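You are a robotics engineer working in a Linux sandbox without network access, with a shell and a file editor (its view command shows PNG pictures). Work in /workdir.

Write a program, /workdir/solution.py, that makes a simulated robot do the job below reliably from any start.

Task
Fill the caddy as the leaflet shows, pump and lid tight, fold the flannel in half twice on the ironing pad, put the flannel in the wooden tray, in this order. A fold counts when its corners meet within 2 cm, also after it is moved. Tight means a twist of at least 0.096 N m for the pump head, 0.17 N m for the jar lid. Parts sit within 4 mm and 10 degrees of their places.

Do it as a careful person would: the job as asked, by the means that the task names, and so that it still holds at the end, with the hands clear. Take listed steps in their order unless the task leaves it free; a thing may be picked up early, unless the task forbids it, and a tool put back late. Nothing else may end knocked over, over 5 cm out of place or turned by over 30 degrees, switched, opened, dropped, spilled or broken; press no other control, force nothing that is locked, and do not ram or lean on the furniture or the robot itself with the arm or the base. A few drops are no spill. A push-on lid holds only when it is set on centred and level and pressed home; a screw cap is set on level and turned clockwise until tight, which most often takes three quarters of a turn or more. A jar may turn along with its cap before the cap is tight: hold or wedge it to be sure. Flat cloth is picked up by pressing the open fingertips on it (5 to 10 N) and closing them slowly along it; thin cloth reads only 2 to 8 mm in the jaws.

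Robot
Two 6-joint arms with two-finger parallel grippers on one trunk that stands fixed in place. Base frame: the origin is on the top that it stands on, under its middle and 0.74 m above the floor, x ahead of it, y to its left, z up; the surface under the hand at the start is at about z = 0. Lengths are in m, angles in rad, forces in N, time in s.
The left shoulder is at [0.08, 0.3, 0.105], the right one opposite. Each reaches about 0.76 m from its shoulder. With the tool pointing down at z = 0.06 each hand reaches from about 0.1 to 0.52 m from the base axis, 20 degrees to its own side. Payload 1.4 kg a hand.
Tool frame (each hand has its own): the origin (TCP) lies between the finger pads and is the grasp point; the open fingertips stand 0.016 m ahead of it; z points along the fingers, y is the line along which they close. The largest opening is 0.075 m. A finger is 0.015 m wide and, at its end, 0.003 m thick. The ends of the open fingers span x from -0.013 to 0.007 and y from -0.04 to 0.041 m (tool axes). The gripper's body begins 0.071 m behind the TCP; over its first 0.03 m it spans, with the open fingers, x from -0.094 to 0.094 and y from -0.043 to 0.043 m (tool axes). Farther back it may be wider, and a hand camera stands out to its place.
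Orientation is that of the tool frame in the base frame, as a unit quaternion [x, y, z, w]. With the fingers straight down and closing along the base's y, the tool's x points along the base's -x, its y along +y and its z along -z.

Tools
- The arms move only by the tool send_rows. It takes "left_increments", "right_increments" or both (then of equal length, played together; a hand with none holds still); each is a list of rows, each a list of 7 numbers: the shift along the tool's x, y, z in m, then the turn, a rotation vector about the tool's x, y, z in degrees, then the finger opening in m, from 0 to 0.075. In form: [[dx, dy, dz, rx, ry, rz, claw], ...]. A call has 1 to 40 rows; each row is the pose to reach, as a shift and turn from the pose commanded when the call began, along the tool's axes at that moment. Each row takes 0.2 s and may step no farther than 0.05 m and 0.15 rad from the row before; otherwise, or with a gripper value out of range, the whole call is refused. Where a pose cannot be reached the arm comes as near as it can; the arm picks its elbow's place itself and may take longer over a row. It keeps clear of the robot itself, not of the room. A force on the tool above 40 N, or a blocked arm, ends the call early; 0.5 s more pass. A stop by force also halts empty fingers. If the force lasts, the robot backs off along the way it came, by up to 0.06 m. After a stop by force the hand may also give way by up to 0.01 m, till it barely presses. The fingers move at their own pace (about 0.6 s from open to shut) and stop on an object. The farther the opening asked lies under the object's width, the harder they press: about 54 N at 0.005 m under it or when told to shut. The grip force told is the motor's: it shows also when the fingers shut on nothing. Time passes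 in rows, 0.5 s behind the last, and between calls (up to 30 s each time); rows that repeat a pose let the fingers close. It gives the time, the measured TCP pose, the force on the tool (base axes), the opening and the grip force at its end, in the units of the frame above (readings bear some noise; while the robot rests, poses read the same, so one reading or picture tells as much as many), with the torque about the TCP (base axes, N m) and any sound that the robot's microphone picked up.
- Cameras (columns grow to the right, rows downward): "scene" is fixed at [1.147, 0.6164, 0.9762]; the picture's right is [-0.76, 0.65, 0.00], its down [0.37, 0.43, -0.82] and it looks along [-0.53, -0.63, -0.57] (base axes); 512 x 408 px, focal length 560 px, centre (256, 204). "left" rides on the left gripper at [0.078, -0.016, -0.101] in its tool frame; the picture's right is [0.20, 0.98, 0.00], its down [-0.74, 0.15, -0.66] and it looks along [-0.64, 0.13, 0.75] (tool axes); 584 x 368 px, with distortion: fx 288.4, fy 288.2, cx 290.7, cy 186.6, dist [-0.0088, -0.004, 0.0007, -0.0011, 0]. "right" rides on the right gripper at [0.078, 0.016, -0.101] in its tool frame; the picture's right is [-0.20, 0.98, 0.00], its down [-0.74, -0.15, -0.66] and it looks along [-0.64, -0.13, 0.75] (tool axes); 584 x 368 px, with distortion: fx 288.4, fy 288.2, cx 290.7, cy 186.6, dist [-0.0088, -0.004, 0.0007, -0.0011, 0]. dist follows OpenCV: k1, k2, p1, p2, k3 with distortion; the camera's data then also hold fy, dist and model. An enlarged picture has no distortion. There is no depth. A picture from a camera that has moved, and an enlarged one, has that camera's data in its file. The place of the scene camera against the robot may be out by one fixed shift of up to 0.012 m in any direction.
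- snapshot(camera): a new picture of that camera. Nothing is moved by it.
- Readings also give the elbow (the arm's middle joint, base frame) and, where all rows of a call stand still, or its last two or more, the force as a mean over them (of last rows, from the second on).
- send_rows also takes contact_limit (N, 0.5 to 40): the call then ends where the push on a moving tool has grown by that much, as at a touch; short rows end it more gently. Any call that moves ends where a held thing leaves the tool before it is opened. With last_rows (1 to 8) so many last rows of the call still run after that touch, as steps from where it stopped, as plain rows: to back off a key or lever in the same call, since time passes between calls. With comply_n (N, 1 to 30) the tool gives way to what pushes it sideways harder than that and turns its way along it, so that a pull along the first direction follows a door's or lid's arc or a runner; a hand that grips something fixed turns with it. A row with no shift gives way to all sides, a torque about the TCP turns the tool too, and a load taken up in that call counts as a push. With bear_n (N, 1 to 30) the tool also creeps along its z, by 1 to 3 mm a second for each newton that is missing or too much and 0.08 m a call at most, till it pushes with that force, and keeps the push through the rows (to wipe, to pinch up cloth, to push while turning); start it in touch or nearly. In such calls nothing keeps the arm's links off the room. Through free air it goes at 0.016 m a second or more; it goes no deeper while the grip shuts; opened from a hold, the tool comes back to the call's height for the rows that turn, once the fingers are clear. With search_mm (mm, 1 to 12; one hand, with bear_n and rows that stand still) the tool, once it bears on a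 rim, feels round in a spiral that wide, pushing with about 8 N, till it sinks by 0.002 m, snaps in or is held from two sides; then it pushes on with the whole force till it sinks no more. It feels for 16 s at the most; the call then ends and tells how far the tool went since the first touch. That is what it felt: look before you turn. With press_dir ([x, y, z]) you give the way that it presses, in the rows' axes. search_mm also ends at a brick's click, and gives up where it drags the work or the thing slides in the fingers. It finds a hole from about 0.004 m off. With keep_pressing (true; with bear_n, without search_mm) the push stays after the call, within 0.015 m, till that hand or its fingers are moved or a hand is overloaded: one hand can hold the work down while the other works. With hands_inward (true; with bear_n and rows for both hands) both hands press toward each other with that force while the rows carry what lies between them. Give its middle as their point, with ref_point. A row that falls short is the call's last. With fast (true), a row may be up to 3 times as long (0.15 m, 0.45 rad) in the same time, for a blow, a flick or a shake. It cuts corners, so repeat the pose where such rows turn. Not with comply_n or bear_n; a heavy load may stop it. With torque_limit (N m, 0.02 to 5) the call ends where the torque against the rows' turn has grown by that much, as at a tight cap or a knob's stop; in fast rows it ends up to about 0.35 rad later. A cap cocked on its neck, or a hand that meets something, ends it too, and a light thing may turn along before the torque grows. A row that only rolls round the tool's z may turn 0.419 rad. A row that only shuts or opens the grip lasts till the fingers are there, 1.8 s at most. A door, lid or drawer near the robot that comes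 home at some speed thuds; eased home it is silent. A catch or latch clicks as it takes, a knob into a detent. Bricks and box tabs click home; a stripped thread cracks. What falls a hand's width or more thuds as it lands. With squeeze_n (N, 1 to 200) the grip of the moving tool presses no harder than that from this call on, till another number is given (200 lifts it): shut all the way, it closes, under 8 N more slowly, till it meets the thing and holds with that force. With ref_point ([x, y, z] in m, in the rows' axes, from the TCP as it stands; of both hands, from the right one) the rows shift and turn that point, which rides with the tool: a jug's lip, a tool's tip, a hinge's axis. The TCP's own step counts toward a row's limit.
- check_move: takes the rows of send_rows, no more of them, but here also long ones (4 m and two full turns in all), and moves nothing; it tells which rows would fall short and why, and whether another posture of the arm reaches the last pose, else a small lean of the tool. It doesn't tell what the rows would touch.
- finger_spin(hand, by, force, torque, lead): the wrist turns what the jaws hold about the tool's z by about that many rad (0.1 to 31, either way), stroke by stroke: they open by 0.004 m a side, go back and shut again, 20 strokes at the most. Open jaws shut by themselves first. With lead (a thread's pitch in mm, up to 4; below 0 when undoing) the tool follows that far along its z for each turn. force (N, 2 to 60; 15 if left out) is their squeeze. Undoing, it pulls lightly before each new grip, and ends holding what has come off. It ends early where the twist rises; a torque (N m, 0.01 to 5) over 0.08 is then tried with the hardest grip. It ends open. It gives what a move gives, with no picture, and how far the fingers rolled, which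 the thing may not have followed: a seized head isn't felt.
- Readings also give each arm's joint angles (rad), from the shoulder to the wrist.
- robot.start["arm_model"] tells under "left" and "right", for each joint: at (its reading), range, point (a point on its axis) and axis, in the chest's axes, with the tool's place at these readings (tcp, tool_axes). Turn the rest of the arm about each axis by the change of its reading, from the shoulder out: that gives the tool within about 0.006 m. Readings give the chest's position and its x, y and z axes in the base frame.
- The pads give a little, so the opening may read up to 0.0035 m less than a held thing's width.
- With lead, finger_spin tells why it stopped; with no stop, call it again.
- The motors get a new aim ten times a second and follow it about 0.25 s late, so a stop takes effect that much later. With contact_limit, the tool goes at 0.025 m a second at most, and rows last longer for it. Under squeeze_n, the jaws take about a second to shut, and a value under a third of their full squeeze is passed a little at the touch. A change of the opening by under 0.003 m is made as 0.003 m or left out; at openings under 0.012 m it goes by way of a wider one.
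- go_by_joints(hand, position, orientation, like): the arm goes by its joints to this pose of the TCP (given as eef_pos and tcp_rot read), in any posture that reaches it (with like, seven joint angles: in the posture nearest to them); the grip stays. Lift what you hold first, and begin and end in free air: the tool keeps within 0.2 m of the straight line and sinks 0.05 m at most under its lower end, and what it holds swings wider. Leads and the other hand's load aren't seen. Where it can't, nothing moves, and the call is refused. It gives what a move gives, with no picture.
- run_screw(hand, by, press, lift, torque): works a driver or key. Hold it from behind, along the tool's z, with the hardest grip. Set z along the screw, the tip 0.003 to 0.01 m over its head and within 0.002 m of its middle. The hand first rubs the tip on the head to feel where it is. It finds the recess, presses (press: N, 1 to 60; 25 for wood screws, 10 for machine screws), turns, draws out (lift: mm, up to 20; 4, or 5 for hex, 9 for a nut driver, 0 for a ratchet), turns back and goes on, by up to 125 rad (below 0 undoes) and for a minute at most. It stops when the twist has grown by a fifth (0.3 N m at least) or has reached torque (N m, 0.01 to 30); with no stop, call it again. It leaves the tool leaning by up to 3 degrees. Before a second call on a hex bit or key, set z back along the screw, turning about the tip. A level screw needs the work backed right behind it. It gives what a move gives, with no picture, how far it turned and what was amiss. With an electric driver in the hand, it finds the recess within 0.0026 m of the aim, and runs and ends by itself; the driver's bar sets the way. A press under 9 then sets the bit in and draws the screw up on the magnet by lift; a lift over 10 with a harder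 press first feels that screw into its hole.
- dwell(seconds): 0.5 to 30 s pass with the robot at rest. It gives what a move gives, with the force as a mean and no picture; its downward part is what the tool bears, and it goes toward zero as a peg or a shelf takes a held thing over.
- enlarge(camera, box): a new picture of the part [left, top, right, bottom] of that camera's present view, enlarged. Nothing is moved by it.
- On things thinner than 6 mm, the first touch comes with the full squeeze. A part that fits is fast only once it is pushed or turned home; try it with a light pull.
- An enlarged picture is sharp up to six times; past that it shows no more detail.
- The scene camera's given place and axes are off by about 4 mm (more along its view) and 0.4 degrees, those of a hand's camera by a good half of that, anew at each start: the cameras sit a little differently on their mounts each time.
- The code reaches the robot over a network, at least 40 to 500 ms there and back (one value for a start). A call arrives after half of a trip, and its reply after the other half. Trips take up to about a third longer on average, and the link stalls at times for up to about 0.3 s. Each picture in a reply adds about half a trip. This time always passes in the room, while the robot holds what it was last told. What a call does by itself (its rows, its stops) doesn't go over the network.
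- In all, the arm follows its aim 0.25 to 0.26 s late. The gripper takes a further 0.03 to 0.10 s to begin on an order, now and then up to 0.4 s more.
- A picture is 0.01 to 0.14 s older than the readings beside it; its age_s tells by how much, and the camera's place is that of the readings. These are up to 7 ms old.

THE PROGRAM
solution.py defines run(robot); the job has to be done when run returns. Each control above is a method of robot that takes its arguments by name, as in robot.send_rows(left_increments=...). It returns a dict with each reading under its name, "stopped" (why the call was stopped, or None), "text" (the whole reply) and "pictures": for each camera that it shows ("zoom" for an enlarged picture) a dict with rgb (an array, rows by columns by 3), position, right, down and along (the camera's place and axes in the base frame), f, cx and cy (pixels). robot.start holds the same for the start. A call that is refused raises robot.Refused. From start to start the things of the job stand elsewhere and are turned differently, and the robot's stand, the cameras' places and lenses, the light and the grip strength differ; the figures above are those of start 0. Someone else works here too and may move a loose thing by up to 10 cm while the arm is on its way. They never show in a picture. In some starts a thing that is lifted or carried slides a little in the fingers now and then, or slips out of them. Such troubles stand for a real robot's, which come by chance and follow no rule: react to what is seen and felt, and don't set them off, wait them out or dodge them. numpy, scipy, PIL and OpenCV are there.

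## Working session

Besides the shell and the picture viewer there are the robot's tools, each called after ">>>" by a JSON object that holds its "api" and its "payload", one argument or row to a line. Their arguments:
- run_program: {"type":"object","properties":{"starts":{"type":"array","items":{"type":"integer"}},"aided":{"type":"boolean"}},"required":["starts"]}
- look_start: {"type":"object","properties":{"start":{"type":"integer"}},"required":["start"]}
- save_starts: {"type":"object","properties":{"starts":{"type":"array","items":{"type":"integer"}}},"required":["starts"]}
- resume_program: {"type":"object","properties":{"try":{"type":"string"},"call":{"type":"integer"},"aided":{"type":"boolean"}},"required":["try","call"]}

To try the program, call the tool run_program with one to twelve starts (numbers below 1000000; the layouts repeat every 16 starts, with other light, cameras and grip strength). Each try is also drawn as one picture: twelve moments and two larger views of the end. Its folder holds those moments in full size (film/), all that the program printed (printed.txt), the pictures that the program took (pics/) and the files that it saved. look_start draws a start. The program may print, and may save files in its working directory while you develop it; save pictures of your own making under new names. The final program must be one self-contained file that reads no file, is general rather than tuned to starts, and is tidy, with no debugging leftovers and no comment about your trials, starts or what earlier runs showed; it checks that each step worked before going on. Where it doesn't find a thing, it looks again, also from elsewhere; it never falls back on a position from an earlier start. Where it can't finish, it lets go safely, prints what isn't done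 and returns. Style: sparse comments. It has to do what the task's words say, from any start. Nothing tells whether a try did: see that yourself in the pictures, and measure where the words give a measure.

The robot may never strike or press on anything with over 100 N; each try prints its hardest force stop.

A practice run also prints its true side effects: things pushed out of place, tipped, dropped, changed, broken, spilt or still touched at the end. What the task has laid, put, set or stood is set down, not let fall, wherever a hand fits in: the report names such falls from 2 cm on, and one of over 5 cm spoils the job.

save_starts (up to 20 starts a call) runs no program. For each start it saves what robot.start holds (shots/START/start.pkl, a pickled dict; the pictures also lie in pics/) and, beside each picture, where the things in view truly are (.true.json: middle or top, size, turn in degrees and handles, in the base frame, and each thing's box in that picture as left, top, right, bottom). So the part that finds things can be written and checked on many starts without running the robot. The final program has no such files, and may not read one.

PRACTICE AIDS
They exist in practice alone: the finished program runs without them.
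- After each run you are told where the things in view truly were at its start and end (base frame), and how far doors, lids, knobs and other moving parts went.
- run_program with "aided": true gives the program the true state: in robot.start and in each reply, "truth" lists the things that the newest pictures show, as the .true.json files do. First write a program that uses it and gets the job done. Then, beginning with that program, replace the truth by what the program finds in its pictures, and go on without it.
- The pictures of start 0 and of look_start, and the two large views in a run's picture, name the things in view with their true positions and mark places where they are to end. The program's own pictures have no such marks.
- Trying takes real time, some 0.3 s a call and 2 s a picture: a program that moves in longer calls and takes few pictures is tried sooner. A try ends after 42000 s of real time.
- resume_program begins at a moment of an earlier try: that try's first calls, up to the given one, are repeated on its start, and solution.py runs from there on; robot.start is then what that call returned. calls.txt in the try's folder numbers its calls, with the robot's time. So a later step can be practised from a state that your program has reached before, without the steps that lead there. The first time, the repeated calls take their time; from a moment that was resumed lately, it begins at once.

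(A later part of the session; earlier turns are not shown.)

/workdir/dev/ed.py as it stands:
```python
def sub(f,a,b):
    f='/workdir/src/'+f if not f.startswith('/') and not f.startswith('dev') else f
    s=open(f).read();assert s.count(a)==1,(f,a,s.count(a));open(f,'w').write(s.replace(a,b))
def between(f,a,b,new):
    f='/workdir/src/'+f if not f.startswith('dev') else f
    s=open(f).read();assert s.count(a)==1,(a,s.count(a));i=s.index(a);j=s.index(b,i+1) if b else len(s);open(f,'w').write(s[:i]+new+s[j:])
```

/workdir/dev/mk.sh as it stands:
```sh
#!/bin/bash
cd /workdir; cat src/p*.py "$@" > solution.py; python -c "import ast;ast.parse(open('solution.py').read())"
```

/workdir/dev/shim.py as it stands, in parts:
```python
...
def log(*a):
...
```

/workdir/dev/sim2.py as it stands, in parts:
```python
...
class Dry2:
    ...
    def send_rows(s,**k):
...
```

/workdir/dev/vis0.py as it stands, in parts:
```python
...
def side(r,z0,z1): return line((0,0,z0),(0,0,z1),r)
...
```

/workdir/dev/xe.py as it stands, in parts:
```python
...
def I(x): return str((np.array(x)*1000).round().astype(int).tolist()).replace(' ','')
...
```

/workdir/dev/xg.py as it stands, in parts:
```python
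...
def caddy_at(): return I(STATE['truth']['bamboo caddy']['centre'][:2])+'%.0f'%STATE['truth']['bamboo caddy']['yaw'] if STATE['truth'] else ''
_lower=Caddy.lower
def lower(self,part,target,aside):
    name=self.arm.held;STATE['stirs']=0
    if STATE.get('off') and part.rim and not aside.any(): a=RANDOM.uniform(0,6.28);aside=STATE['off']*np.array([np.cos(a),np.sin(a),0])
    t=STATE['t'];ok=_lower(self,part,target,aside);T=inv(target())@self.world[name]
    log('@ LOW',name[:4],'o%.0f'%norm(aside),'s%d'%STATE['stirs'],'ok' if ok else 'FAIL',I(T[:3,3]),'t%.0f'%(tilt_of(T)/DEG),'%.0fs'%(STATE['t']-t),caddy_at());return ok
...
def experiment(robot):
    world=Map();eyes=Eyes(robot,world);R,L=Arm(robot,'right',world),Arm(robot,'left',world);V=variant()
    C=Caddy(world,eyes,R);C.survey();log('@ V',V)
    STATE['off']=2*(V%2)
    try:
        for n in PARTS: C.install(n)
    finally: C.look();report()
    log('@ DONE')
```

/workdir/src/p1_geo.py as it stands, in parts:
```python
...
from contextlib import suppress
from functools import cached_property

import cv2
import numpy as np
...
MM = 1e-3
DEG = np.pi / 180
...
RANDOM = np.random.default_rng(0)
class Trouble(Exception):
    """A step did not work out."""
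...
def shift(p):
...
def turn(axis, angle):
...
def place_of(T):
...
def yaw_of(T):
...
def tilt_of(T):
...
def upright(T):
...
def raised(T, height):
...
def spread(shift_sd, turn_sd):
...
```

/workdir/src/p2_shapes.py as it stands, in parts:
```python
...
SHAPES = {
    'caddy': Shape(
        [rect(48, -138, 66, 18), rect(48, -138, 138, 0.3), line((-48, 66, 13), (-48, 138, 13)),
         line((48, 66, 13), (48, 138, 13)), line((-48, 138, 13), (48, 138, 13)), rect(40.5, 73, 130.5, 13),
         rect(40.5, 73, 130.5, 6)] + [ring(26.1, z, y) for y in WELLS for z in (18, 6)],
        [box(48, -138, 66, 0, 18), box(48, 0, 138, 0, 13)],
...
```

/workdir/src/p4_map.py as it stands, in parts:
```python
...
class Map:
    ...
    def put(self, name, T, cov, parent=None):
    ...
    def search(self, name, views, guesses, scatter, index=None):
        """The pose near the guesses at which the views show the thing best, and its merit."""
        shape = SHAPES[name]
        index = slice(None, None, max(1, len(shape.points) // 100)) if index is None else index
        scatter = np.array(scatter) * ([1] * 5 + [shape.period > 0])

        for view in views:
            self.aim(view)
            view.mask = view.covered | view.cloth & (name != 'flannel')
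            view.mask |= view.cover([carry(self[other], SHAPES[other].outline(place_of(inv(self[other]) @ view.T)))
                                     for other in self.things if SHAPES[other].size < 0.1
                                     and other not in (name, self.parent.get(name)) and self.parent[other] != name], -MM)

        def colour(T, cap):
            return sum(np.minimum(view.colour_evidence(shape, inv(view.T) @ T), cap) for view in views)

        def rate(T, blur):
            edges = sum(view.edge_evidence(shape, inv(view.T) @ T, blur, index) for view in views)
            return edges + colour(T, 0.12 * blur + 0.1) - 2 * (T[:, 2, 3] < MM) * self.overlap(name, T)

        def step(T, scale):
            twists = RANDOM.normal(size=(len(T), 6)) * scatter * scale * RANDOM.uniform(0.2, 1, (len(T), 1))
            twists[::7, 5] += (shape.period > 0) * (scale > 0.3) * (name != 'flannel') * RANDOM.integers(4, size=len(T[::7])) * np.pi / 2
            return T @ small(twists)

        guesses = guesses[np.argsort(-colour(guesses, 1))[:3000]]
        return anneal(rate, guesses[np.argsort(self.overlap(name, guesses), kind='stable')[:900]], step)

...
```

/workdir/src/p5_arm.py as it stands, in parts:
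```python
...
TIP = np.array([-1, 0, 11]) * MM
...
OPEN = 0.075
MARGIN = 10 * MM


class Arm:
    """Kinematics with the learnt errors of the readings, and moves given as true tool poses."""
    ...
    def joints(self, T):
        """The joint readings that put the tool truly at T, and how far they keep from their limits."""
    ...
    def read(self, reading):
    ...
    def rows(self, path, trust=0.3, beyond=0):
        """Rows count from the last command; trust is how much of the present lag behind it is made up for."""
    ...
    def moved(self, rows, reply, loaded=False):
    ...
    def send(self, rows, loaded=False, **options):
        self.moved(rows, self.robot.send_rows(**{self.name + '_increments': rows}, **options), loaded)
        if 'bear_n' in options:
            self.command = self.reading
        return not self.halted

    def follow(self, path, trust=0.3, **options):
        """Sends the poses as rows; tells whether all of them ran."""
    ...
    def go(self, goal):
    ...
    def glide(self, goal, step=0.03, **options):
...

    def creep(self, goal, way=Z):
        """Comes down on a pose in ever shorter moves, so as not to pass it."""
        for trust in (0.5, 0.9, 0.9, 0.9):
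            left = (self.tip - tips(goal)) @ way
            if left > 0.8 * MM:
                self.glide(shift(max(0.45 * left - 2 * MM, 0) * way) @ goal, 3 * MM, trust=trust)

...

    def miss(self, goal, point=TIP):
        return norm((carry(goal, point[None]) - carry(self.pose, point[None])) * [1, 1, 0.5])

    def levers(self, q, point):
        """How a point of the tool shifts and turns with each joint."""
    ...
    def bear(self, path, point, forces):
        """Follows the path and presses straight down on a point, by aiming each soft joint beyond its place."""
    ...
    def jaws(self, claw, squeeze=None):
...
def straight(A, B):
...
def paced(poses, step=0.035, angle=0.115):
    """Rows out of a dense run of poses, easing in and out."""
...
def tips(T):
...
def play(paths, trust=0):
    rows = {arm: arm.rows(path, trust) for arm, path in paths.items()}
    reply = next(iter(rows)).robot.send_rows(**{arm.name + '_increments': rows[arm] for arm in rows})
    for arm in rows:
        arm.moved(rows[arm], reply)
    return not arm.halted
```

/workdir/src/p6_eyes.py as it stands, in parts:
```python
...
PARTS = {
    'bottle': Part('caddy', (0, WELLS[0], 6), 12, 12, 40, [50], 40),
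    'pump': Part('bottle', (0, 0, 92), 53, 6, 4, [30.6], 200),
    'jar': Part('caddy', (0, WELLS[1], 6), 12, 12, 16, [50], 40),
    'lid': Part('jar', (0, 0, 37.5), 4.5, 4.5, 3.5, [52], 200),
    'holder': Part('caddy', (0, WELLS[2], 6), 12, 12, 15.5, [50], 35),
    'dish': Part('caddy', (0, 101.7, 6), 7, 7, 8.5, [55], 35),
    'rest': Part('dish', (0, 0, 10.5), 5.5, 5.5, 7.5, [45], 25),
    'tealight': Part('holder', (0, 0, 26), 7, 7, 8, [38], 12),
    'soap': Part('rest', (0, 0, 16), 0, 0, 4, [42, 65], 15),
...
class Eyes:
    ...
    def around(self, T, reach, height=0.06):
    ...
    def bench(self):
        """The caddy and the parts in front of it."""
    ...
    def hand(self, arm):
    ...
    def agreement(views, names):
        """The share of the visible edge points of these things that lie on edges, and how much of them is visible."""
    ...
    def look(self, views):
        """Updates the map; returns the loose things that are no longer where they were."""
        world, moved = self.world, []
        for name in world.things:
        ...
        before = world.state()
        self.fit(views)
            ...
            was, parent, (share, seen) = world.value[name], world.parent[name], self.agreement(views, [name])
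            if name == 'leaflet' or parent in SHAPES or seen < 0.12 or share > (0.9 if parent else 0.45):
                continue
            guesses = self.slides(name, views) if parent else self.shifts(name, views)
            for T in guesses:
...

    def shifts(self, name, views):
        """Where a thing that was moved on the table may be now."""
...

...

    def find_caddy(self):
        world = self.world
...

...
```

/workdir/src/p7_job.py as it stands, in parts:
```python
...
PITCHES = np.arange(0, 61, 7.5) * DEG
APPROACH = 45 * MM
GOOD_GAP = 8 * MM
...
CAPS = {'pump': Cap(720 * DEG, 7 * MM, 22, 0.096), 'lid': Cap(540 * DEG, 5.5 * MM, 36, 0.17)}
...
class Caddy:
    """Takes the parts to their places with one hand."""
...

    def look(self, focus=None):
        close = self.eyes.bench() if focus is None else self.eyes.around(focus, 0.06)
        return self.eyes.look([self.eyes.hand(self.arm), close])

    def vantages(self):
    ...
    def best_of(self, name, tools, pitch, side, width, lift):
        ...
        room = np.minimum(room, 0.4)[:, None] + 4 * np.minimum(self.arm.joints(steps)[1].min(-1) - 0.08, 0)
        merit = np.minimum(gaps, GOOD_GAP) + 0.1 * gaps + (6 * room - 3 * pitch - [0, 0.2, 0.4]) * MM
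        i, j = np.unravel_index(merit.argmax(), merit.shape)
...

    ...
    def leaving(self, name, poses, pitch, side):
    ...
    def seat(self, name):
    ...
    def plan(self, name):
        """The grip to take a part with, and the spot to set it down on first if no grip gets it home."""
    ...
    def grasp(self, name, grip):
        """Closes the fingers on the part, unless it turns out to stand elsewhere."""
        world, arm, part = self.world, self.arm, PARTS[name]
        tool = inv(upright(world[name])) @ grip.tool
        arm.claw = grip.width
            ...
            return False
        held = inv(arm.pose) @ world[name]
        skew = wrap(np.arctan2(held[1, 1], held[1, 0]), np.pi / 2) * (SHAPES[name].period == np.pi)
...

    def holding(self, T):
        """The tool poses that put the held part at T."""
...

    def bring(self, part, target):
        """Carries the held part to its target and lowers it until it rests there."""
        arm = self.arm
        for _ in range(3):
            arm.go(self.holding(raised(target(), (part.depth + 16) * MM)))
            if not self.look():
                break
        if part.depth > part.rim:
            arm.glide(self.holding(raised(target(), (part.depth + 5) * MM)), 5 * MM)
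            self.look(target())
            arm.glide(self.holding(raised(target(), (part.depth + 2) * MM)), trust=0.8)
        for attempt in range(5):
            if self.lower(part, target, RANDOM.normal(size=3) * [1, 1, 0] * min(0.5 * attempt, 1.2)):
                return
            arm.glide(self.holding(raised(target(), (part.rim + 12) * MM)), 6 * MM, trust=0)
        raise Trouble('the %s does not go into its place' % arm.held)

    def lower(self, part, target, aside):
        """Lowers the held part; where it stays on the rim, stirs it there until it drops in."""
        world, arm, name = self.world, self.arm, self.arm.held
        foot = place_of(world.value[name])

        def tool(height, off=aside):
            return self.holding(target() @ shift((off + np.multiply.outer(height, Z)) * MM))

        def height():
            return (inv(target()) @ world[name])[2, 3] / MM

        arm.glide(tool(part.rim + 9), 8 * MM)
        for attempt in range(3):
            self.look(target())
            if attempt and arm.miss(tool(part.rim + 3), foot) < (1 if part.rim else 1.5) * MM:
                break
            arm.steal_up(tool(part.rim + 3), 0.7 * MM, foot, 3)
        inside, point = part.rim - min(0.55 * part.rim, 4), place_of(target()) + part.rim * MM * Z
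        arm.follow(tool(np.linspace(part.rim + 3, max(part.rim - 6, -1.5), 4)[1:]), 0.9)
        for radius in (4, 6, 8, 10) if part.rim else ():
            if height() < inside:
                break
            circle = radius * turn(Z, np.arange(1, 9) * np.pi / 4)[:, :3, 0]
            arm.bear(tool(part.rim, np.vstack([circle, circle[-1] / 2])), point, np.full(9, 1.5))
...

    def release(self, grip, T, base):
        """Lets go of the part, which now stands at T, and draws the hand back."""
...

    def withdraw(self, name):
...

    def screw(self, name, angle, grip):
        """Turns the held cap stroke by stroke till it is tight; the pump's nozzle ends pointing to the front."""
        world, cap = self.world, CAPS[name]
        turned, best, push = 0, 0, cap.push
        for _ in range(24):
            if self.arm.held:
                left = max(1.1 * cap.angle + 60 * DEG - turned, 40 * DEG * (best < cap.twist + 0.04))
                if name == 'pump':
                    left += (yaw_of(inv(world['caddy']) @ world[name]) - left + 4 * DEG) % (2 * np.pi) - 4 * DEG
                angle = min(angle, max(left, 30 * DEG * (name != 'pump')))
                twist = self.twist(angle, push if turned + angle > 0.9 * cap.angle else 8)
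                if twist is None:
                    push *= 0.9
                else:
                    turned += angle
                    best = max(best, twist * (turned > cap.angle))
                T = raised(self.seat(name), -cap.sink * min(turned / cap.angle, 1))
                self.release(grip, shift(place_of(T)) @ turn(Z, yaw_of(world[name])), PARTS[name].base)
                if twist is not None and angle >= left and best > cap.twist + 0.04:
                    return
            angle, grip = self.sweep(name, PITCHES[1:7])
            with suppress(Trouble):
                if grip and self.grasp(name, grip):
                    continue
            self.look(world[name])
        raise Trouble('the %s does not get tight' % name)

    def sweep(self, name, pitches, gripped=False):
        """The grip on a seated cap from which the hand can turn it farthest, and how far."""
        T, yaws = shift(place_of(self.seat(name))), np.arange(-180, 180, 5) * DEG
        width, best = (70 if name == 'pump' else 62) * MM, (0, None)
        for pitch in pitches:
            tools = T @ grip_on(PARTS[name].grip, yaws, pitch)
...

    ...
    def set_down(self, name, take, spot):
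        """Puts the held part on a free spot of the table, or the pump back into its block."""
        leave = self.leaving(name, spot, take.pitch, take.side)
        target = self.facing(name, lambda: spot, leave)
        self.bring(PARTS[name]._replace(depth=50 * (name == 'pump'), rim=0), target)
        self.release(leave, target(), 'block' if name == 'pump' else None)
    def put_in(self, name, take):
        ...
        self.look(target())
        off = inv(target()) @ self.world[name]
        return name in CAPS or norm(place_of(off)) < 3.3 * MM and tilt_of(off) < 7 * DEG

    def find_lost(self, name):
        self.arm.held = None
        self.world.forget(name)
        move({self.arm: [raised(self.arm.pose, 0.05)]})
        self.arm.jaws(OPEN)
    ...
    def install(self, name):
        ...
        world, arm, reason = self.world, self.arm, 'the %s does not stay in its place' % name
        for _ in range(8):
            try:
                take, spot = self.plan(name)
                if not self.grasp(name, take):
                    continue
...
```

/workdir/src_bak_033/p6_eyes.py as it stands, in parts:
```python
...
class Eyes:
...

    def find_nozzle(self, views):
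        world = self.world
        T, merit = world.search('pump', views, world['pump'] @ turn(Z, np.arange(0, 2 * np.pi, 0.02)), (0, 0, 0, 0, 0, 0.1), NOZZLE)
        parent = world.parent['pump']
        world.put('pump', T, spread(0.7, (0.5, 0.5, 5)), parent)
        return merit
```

```bash
cd /workdir; cat > /tmp/e1.py <<'EOF'
exec(open('/workdir/dev/ed.py').read())
A,E,J,M='src/p5_arm.py','src/p6_eyes.py','src/p7_job.py','src/p4_map.py'
sub('src/p1_geo.py','from functools import cached_property\n','from functools import cached_property\nfrom itertools import product\n')
sub(A,"MARGIN = 10 * MM\n","MARGIN = 10 * MM\nTREMORS = np.array(list(product((1, -1), repeat=6))) * [0.4, 0.6, 0.7, 0.7, 0.7, 0.6] * DEG\n")
s=open(A).read()
a=s.index('    def creep(self');b=s.index('    def miss(self')
s=s[:a]+'''    def shiver(self, goal, trust=0):
        """Goes straight to a pose with a tremor in the joints that dies away there, so that their friction leaves no lag."""
        q = self.joints(np.vstack([paced(straight(self.pose, goal), 5 * MM), [goal] * 8]))[0]
        tremor = TREMORS[norm(TREMORS @ self.levers(q[-1], self.tip)[:, :3], axis=1).argmin()]
        left = np.arange(len(q))[::-1]
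        return self.follow(self.tool(q + np.outer(np.minimum(left / 8, 1) * (-1) ** left, tremor)), trust, loaded=True)

    def steady(self, goal, within=0.5 * MM, point=TIP):
        """Brings a point of the tool exactly to its place; tells whether it is about there."""
        for trust in (0, 1, 1):
            self.shiver(goal, trust)
            if self.miss(goal, point) < within:
                break
        return self.miss(goal, point) < within + MM

'''+s[b:]
open(A,'w').write(s)
sub(A,'''        self.moved(rows, self.robot.send_rows(**{self.name + '_increments': rows}, **options), loaded)
''','''        self.moved(rows, order(self.robot, {self: rows}, **options), loaded)
''')
sub(A,'''    reply = next(iter(rows)).robot.send_rows(**{arm.name + '_increments': rows[arm] for arm in rows})
''','''    reply = order(next(iter(rows)).robot, rows)
''')
open(A,'a').write('''

def order(robot, rows, **options):
    try:
        return robot.send_rows(**{arm.name + '_increments': rows[arm] for arm in rows}, **options)
    except robot.Refused as error:
        for arm in rows:
            arm.command = arm.reading
        raise Trouble('a move was refused: %s' % error) from None
''')
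sub(M,"(name != 'flannel') * RANDOM.integers(4, size=len(T[::7])) * np.pi / 2","quarters * RANDOM.integers(4, size=len(T[::7])) * np.pi / 2")
sub(M,"twists[::7, 5] += (shape.period > 0) * (scale > 0.3) * quarters","twists[::7, 5] += (scale > 0.3) * quarters")
sub(M,"        scatter = np.array(scatter) * ([1] * 5 + [shape.period > 0])\n","        scatter = np.array(scatter) * ([1] * 5 + [shape.period > 0])\n        quarters = shape.period > 0 and name not in ('flannel', 'leaflet')\n")
sub(E,"7, 7, 8.5, [55], 35","7, 7, 9.5, [55], 35")
sub(E,"7, 7, 8, [38], 12","7, 7, 9, [38], 12")
sub(E,'''            if name == 'leaflet' or parent in SHAPES or seen < 0.12 or share > (0.9 if parent else 0.45):
                continue
''','''            if name == 'leaflet' or parent in SHAPES or not (seen > 0.12 and share < 0.9 if parent else self.missed(views, name)):
                continue
''')
sub(E,'''    def shifts(self''','''    def missed(self, views, name):
        """Whether the views ought to show the thing and don't."""
        limits = [(0.45, 0.15) if view.camera == 'scene' else (0.3, 0.35) for view in views]
        return self.agreement(views, [name])[0] < 0.45 and any(
            share < most and seen > least for (share, seen), (most, least) in zip((self.agreement([view], [name]) for view in views), limits))

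    def shifts(self''')
sub(E,'''    def find_caddy(self):''','''    def find_nozzle(self, views):
        world = self.world
        guesses = world['pump'] @ turn(Z, np.arange(360) * DEG)
        world.put('pump', world.search('pump', views, guesses, (0, 0, 0, 0, 0, 0.1))[0], spread((1, 1, 0.5), (0.5, 0.5, 4)), 'bottle')
        self.look(views)

    def find_caddy(self):''')
sub(J,'''    def look(self, focus=None):
        close = self.eyes.bench() if focus is None else self.eyes.around(focus, 0.06)
        return self.eyes.look([self.eyes.hand(self.arm), close])
''','''    def views(self, focus=None):
        close = self.eyes.bench() if focus is None else self.eyes.around(focus, 0.06)
        return [self.eyes.hand(self.arm), close]

    def look(self, focus=None):
        return self.eyes.look(self.views(focus))
''')
sub(J,"        merit = np.minimum(gaps, GOOD_GAP) + 0.1 * gaps + (6 * room - 3 * pitch - [0, 0.2, 0.4]) * MM",
      "        merit = np.minimum(gaps, GOOD_GAP) + 0.1 * gaps + (6 * room - 3 * pitch - [0, 0.2, 0.4]) * MM")
s=open(J).read()
a=s.index('        tool = inv(upright(world[name])) @ grip.tool');b=s.index('        held = inv(arm.pose) @ world[name]')
s=s[:a]+'''        hold = inv(upright(world[name])) @ grip.tool

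        def tool(away):
            return shift(away * grip.way) @ upright(world[name]) @ hold

        arm.claw = grip.width
        arm.go(tool(APPROACH))
        if self.look() or not arm.steady(tool(APPROACH - 5 * MM), 1.2 * MM):
            return False
        if arm.steady(tool(14 * MM), MM) and not self.look(world[name]) and arm.steady(tool(0), 0.6 * MM):
            arm.jaws(0, part.squeeze)
        if not part.widths[grip.side] * MM - 5 * MM < arm.width < grip.width - 7 * MM + (grip.width == OPEN) * MM:
            arm.jaws(grip.width)
            self.withdraw(name)
            self.look()
            return False
'''.replace(' + (grip.width == OPEN) * MM','')+s[b:]
a=s.index('    def bring(self');b=s.index('    def release(self')
s=s[:a]+'''    def bring(self, part, target):
        """Carries the held part to its target and lowers it until it rests there."""
        arm = self.arm

        def over(height):
            return self.holding(raised(target(), height * MM))

        for stride in (1.2, 2, 0.8):
            for _ in range(3):
                arm.go(over(part.depth + 16))
                if not self.look():
                    break
            if part.depth > part.rim:
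                arm.steady(over(part.depth + 6), MM)
                self.look(target())
                arm.steady(over(part.depth + 3), MM)
            if self.lower(part, target, stride):
                return
            arm.glide(over(part.depth + 16), 8 * MM, trust=0)
        raise Trouble('the %s does not go into its place' % arm.held)

    def lower(self, part, target, stride):
        """Lowers the held part; where it stays on the rim, tries again a stride to each side."""
        world, arm, name = self.world, self.arm, self.arm.held

        def tool(height, aside=0 * Z):
            return self.holding(target() @ shift((aside + np.multiply.outer(height, Z)) * MM))

        def height():
            return (inv(target()) @ world[name])[2, 3] / MM

        for clear, within in ((9, MM), (3, 0.4 * MM)):
            arm.steady(tool(part.rim + clear), within, place_of(world.value[name]))
            self.look(target())
        for aside in [0 * Z, *stride * turn(Z, RANDOM.uniform(0, 1) + np.arange(0, 360, 60) * DEG)[:, :3, 0]]:
            arm.shiver(tool(part.rim + 2.5, aside))
            arm.shiver(tool(max(part.rim - 7, -2), aside))
            if not part.rim or height() < part.rim - min(0.55 * part.rim, 3.5):
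                break
        else:
            return False
        press = np.array([0.5, 1.5, 3, 3, 1]) * (1 if part.rim else 0.3)
        arm.bear(tool(np.array([max(height(), 0) / 2, 0, 0, 0, 0]), aside), place_of(target()), press)
        self.look(target())
        return height() < 2.8 and tilt_of(world[name]) < 5 * DEG

'''+s[b:]
a=s.index('    def screw(self');b=s.index('    def sweep(self')
s=s[:a]+'''    def screw(self, name, angle, grip):
        """Turns the held cap stroke by stroke till it is tight; the pump then turns its bottle till the nozzle points ahead."""
        world, cap = self.world, CAPS[name]
        turned, best, push, tight = 0, 0, cap.push, False

        def askew():
            return (yaw_of(inv(world['caddy']) @ world[name]) + 6 * DEG) % (2 * np.pi) - 6 * DEG if name == 'pump' else 0

        for _ in range(30):
            if self.arm.held:
                angle = min(angle, askew()) if tight else angle
                twist = self.twist(angle, push if not tight and turned + angle > 0.9 * cap.angle else 8)
                if twist is None:
                    push *= 0.9
                else:
                    turned += angle
                    best = max(best, twist * (turned > cap.angle))
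                    tight = turned > 1.1 * cap.angle + 60 * DEG and best > cap.twist + 0.04
                T = raised(self.seat(name), -cap.sink * min(turned / cap.angle, 1))
                self.release(grip, shift(place_of(T)) @ turn(Z, yaw_of(world[name])), PARTS[name].base)
                if name == 'pump' and turned > 0.9 * cap.angle:
                    self.eyes.find_nozzle(self.views(raised(T, -0.01)))
                if tight and askew() < 6 * DEG:
                    return
            angle, grip = self.sweep(name, PITCHES[1:7])
            with suppress(Trouble):
                if grip and self.grasp(name, grip):
                    continue
            self.look(world[name])
        raise Trouble('the %s does not get tight' % name)

'''+s[b:]
open(J,'w').write(s)
sub(J,'''        leave = self.leaving(name, spot, take.pitch, take.side)
''','''        leave = self.leaving(name, spot, take.pitch, take.side)
        leave = take if leave.tool is None else leave
''')
sub(J,'''        off = inv(target()) @ self.world[name]
        return name in CAPS or norm(place_of(off)) < 3.3 * MM and tilt_of(off) < 7 * DEG
''','''        off = inv(target()) @ self.world[name]
        if name not in CAPS and (norm(place_of(off)) > 3.3 * MM or tilt_of(off) > 7 * DEG):
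            return False
        level = shift(place_of(off) * [1, 1, name in CAPS]) @ turn(Z, yaw_of(off))
        self.world.put(name, target() @ level, spread((0.7, 0.7, 0.15), (0.2, 0.2, 2)), part.base)
        return True
''')
sub(J,'''        for _ in range(8):
            try:
                take, spot = self.plan(name)
''','''        origin = upright(world[name])
        for _ in range(8):
            try:
                take, spot = self.plan(name)
''')
EOF
python /tmp/e1.py; dev/mk.sh; cat dev/sim2.py | head -80
```

```text
"kinematic dry run of the caddy"
exec(open('/workdir/dev/sim.py').read().split("class NoOutline")[0])
V=len(sys.argv)>2
class Dry2:
    def __init__(s,w): s.w=w;s.n=0;s.low=(1,1)
    def send_rows(s,**k):
        r=dict(stopped=None,text='',right_torque=[0,0,0],right_wrist_force=[0,0,0]);a=s.w.arms['right']
        rows=np.array(k['right_increments'],float);json.dumps(k);P=small(rows[:,:6]*([1]*3+[DEG]*3));D=between(np.vstack([np.eye(4)[None],P[:-1]]),P)
        assert len(rows)<=40 and norm(D[:,:3],axis=1).max()<.05 and norm(D[:,3:],axis=1).max()<.15,(len(rows),norm(D[:,:3],axis=1).max(),norm(D[:,3:],axis=1).max())
        Ts=s.cmd@P;T=s.cmd=Ts[-1];wd=rows[-1,6] or s.wd;s.n+=len(rows)*.2+.7
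        tt=a.tool(a.solve(Ts));room=a.joints(tt)[1].min();gap=a.clearance(tt,wd,{s.where:1,PARTS[s.where].base:.004}).min()
        if V and (room<.04 or gap<.002): import traceback;k=a.joints(tt)[1].argmin();print('\n   ',[f.name for f in traceback.extract_stack()[1:-1] if f.name not in('<genexpr>','send','follow','sd','<lambda>')],'room %.2f gap %.0f'%(room,gap*1000),k,len(tt),(a.joints(tt)[0][k]/DEG).round(),(tips(tt[k])*1000).round(),'pitch %.0f'%(180-tilt_of(tt[k])/DEG),end='')
        s.low=np.minimum(s.low,(room,gap))
        r.update({'right_gripper_width':wd,'right_tcp_rot':Rotation.from_matrix(T[:3,:3]).as_quat(),'right_eef_pos':T[:3,3]})
        return r
_twist=Caddy.twist
def twist(self,a,push):
    _twist(self,a,0);print('%.0f%s'%(a/DEG,'!'*(push>8)),end=',');return 1
Caddy.twist=twist
_bear=Arm.bear
Arm.bear=lambda s,path,point,f:_bear(s,path,point,0*f)
_sd=Caddy.set_down
def sd(self,n,*a): print(' (spot)',end='');_sd(self,n,*a)
Caddy.set_down=sd
_ti=Trouble.__init__
def ti(s,m): print(' <%s>'%m,end='');_ti(s,m)
Trouble.__init__=ti
_grasp=Caddy.grasp
def grasp(self,name,grip): rb.wd=PARTS[name].widths[grip.side]*MM-MM;return _grasp(self,name,grip)
Caddy.grasp=grasp
for st in eval(sys.argv[1]+','):
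    w,E,R,L=truemap(st);rb=Dry2(w);rb.cmd=R.command;R.robot=rb;t0=time.time();C=Caddy(w,E,R);C.look=lambda *a:[]
    print(st,end=' ')
    for n,p in PARTS.items():
        if n not in w.things: print(n,'missing',end=' ');w.set(n,seat_of(n),ON_TABLE,p.base);continue
        rb.where=n;rb.low=(1,1)
        try: C.install(n);print(' %s %.2f/%.0f'%(n,rb.low[0],rb.low[1]*1000),end='')
        except Trouble as e: print(' TROUBLE',e,end='');break
    print('  sim %.0f s, cpu %.0f'%(rb.n,time.time()-t0),flush=True)Traceback (most recent call last):
  File "/tmp/e1.py", line 3, in <module>
    sub('src/p1_geo.py','from functools import cached_property\n','from functools import cached_property\nfrom itertools import product\n')
    ~~~^^^^^^^^^^^^^^^^^^^^^^^^^^^^^^^^^^^^^^^^^^^^^^^^^^^^^^^^^^^^^^^^^^^^^^^^^^^^^^^^^^^^^^^^^^^^^^^^^^^^^^^^^^^^^^^^^^^^^^^^^^^^^^^^^^^^
  File "<string>", line 3, in sub
FileNotFoundError: [Errno 2] No such file or directory: '/workdir/src/src/p1_geo.py'
```

```bash
cd /workdir; cat dev/ed.py; sed -i "s#^exec(open('/workdir/dev/ed.py').read())#exec(open('/workdir/dev/ed.py').read());import os;os.chdir('/workdir/src')#; s#'src/p#'p#g" /tmp/e1.py; python /tmp/e1.py && dev/mk.sh && sed -i 's/C.look=lambda \*a:\[\]/C.look=lambda *a:[];C.views=lambda *a:[];E.find_nozzle=lambda v:0/' dev/sim2.py && (python dev/sim2.py 'range(0,8)[0],1,2,3,4,5,6,7' > /tmp/a.txt 2>&1 & python dev/sim2.py '8,9,10,11,12,13,14,15' > /tmp/b.txt 2>&1; wait; cat /tmp/a.txt /tmp/b.txt | cut -c1-520)
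```

```text
def sub(f,a,b):
    f='/workdir/src/'+f if not f.startswith('/') and not f.startswith('dev') else f
    s=open(f).read();assert s.count(a)==1,(f,a,s.count(a));open(f,'w').write(s.replace(a,b))
def between(f,a,b,new):
    f='/workdir/src/'+f if not f.startswith('dev') else f
    s=open(f).read();assert s.count(a)==1,(a,s.count(a));i=s.index(a);j=s.index(b,i+1) if b else len(s);open(f,'w').write(s[:i]+new+s[j:])
0  bottle 0.20/22125,65,135,25,135,65,135!,25!,135!,65!,135,25,18, pump 0.08/3 jar 0.26/8110,110,110,110,110!,110!, lid 0.18/1 holder 0.14/7 (spot) dish 0.20/3 rest 0.38/4 tealight 0.22/6 soap 0.35/2 shade 0.30/12  sim 854 s, cpu 12
1  bottle 0.21/20105,65,135,25,135,65,135!,25!,135!,65!,135,25,18, pump 0.03/3 jar 0.35/5100,140,140,140!,140!, lid 0.13/0 holder 0.12/7 (spot) dish 0.22/5 rest 0.43/4 tealight 0.26/5 soap 0.31/2 shade 0.28/12  sim 837 s, cpu 13
2  bottle 0.21/22125,60,150,150,55,150!,150!,60!,150,30, pump 0.03/3 jar 0.26/8130,135,135,135!,135!, lid 0.09/1 holder 0.12/7 (spot) dish 0.16/1 rest 0.35/4 tealight 0.16/6 soap 0.30/2 shade 0.24/12  sim 789 s, cpu 12
3  bottle 0.21/22140,75,150,150,60,150!,150!,60,150,28, pump 0.03/2 jar 0.26/8130,135,135,135!,135!, lid 0.09/1 holder 0.12/7 (spot) dish 0.17/1 rest 0.37/4 tealight 0.18/6 soap 0.12/2 shade 0.25/12  sim 782 s, cpu 12
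4  bottle 0.21/22130,75,150,150,55,150!,150!,60,150,30, pump 0.03/3 jar 0.26/8130,135,135,135!,135!, lid 0.09/1 holder 0.12/7 (spot) dish 0.14/1 rest 0.38/4 tealight 0.22/6 soap 0.29/2 shade 0.32/12  sim 788 s, cpu 13
5  bottle 0.19/22125,65,150,150,60,150!,150!,60!,150,28, pump 0.03/3 jar 0.26/8100,135,135,135!,135!,135!, lid 0.09/1 holder 0.12/7 dish 0.21/6 rest 0.38/4 tealight 0.16/6 soap 0.30/2 shade 0.31/12  sim 782 s, cpu 10
6  bottle 0.19/22125,60,135,20,135,65,135!,30!,135!,60!,135,30,15, pump 0.08/3 jar 0.26/8100,105,105,105,105!,105!,105!, lid 0.18/0 holder 0.21/7 (spot) dish 0.20/3 rest 0.46/4 tealight 0.36/5 soap 0.31/2 shade 0.27/12  sim 879 s, cpu 11
7  bottle 0.20/22130,75,150,150,55,150!,150!,60,150,30, pump 0.03/3 jar 0.26/870,135,135,135,135!,135!, lid 0.09/1 holder 0.12/7 (spot) dish 0.07/3 rest 0.46/4 tealight 0.17/6 soap 0.17/2 shade 0.26/12  sim 815 s, cpu 12
8  bottle 0.20/20140,90,150,150,55,150!,150!,60,150,30, pump 0.03/2 jar 0.26/8135,135,135,135!,135!, lid 0.09/1 holder 0.12/7 dish 0.18/4 rest 0.33/4 tealight 0.28/6 soap 0.30/2 shade 0.28/12  sim 754 s, cpu 10
9  bottle 0.22/22130,75,135,25,135,65,135!,25!,135!,65,135,25,18, pump 0.03/3 jar 0.41/5130,140,140,140!,140!, lid 0.13/0 holder 0.22/7 dish 0.12/1 rest 0.37/4 tealight 0.25/5 soap 0.36/2 shade 0.29/12  sim 802 s, cpu 10
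10  bottle 0.21/22120,70,135,20,135,65,135!,25!,135!,65!,135,25,20, pump 0.03/3 jar 0.43/5130,135,135,135!,135!, lid 0.14/0 holder 0.19/7 (spot) dish 0.12/5 rest 0.37/4 tealight 0.28/5 soap 0.22/2 shade 0.29/12  sim 835 s, cpu 13
11  bottle 0.20/22125,65,140,20,140,60,140!,20!,140!,60!,140,20,18, pump 0.08/3 jar 0.26/8100,120,120,120,120!,120!, lid 0.18/1 holder 0.21/7 (spot) dish 0.12/-1 rest 0.35/4 tealight 0.16/6 soap 0.22/2 shade 0.25/12  sim 864 s, cpu 12
12  bottle 0.26/22105,65,135,25,135,65,135!,25!,135!,65!,135,25,18, pump 0.03/3 jar 0.39/5130,135,135,135!,135!, lid 0.14/1 holder 0.22/7 (spot) dish 0.05/5 rest 0.37/4 tealight 0.36/5 soap 0.36/2 shade 0.28/12  sim 840 s, cpu 12
13  bottle 0.19/22125,60,140,140,75,140!,25!,140!,55!,140,25,15, pump 0.08/3 jar 0.26/8100,120,120,120,120!,120!, lid 0.18/0 holder 0.21/7 (spot) dish 0.18/4 rest 0.46/4 tealight 0.28/5 soap 0.37/2 shade 0.29/12  sim 843 s, cpu 12
14  bottle 0.08/17125,60,150,150,55,150!,150!,60!,150,30, pump 0.03/2 jar 0.26/8100,135,135,135!,135!,135!, lid 0.09/0 holder 0.12/7 (spot) dish 0.10/2 rest 0.37/4 tealight 0.18/6 soap 0.26/2 shade 0.17/12  sim 819 s, cpu 12
15  bottle 0.21/9105,60,130,25,130,70,130!,30!,130!,70!,130,30,20, pump 0.13/3 jar 0.50/5115,115,115,115,115!,115!, lid 0.23/0 holder 0.23/7 (spot) dish 0.12/3 rest 0.37/4 tealight 0.28/5 soap 0.30/2 shade 0.29/12  sim 853 s, cpu 10
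```

```bash
cd /workdir; cat > /tmp/e2.py <<'EOF'
exec(open('/workdir/dev/ed.py').read())
J='p7_job.py'
sub(J,'''                twist = self.twist(angle, push if not tight and turned + angle > 0.9 * cap.angle else 8)
''','''                firm = not tight and turned + angle > 0.9 * cap.angle and angle > 50 * DEG
                twist = self.twist(angle, push if firm else 8)
''')
sub(J,'''                    best = max(best, twist * (turned > cap.angle))
                    tight = turned > 1.1 * cap.angle + 60 * DEG and best > cap.twist + 0.04
''','''                    if firm and turned > cap.angle:
                        best = max(best, twist)
                        tight = turned > 1.1 * cap.angle + 60 * DEG and best > cap.twist + 0.04
''')
between('dev/xg.py','def lower(self,part,target,aside):','_twist=Caddy.twist','''def lower(self,part,target,stride):
    name=self.arm.held;STATE['pk']=[];o=0*Z
    if STATE.get('off') and part.rim and stride==1.2: a=RANDOM.uniform(0,6.28);o=STATE['off']*np.array([np.cos(a),np.sin(a),0])
    t=STATE['t'];STATE['tg']=target;ok=_lower(self,part,lambda:target()@shift(o*MM),stride);T=inv(target())@self.world[name];STATE['tg']=None
    log('@ LOW',name[:4],'o%.1f'%norm(o),'p',*['%.1f'%z for z in STATE['pk'][1::2]],'ok' if ok else 'FAIL',I(T[:3,3]),'t%.0f'%(tilt_of(T)/DEG),caddy_at());return ok
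Caddy.lower=lower
_shiver=Arm.shiver
def shiver(self,goal,trust=0):
    r=_shiver(self,goal,trust);log('   shiver trust',trust,'miss',((self.tip-tips(goal))*1000).round(1))
    if STATE.get('tg') and not STATE.get('insteady'): STATE['pk'].append((inv(STATE['tg']())@self.world[self.held])[2,3]*1000)
    return r
Arm.shiver=shiver
_steady=Arm.steady
def steady(self,*a):
    STATE['insteady']=1;r=_steady(self,*a);STATE['insteady']=0
    if not r: log('@ UNSTEADY',((self.tip-tips(a[0]))*1000).round(1))
    return r
Arm.steady=steady
''')
sub('dev/xg.py',"STATE['off']=2*(V%2)","STATE['off']=1.5*(V%2)")
EOF
python /tmp/e2.py; grep -n "def variant" -A6 dev/*.py | head -12; dev/mk.sh dev/devutil.py dev/shim.py dev/xe.py dev/xg.py; ls shots | wc -l; sed -n 1,40p dev/lib.py
```

```text
dev/xc.py:76:def variant():
dev/xc.py-77-    C=np.array([[324,-249],[297,-300],[319,-263],[293,-262],[310,-254],[309,-246],[305,-259],[294,-261],[331,-259],[312,-304],[322,-287],[331,-239],[309,-305],[327,-246],[329,-242],[299,-311]])
dev/xc.py-78-    return int(norm(C-np.array(STATE['truth']['flannel']['centre'][:2])*1000,axis=1).argmin())
dev/xc.py-79-def arc(A,B,h,n=20):
dev/xc.py-80-    a,b=carry(A,END[None])[0],carry(B,END[None])[0];t=np.linspace(0,1,n+1)[1:];s=t*.6+.4*(1-np.cos(np.pi*t))/2
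dev/xc.py-81-    T=A@small(np.outer(s,between(A,B)))
dev/xc.py-82-    p=a+np.outer(s,b-a)+np.outer(h*(.5*np.sin(np.pi*s)+.5*(1-abs(2*s-1))),Z)
--
dev/xe.py:3:def variant():
dev/xe.py-4-    C=np.array([[324,-249],[297,-300],[319,-263],[293,-262],[310,-254],[309,-246],[305,-259],[294,-261],[331,-259],[312,-304],[322,-287],[331,-239],[309,-305],[327,-246],[329,-242],[299,-311]])
dev/xe.py-5-    return int(norm(C-np.array(STATE['truth']['flannel']['centre'][:2])*1000,axis=1).argmin())
dev/xe.py-6-def keep(rgb,tag):
16
import glob,pickle,json,time,sys,os
exec(''.join(open(f).read() for f in sorted(glob.glob('/workdir/src/p*.py'))))
exec(open('/workdir/dev/devutil.py').read())
```

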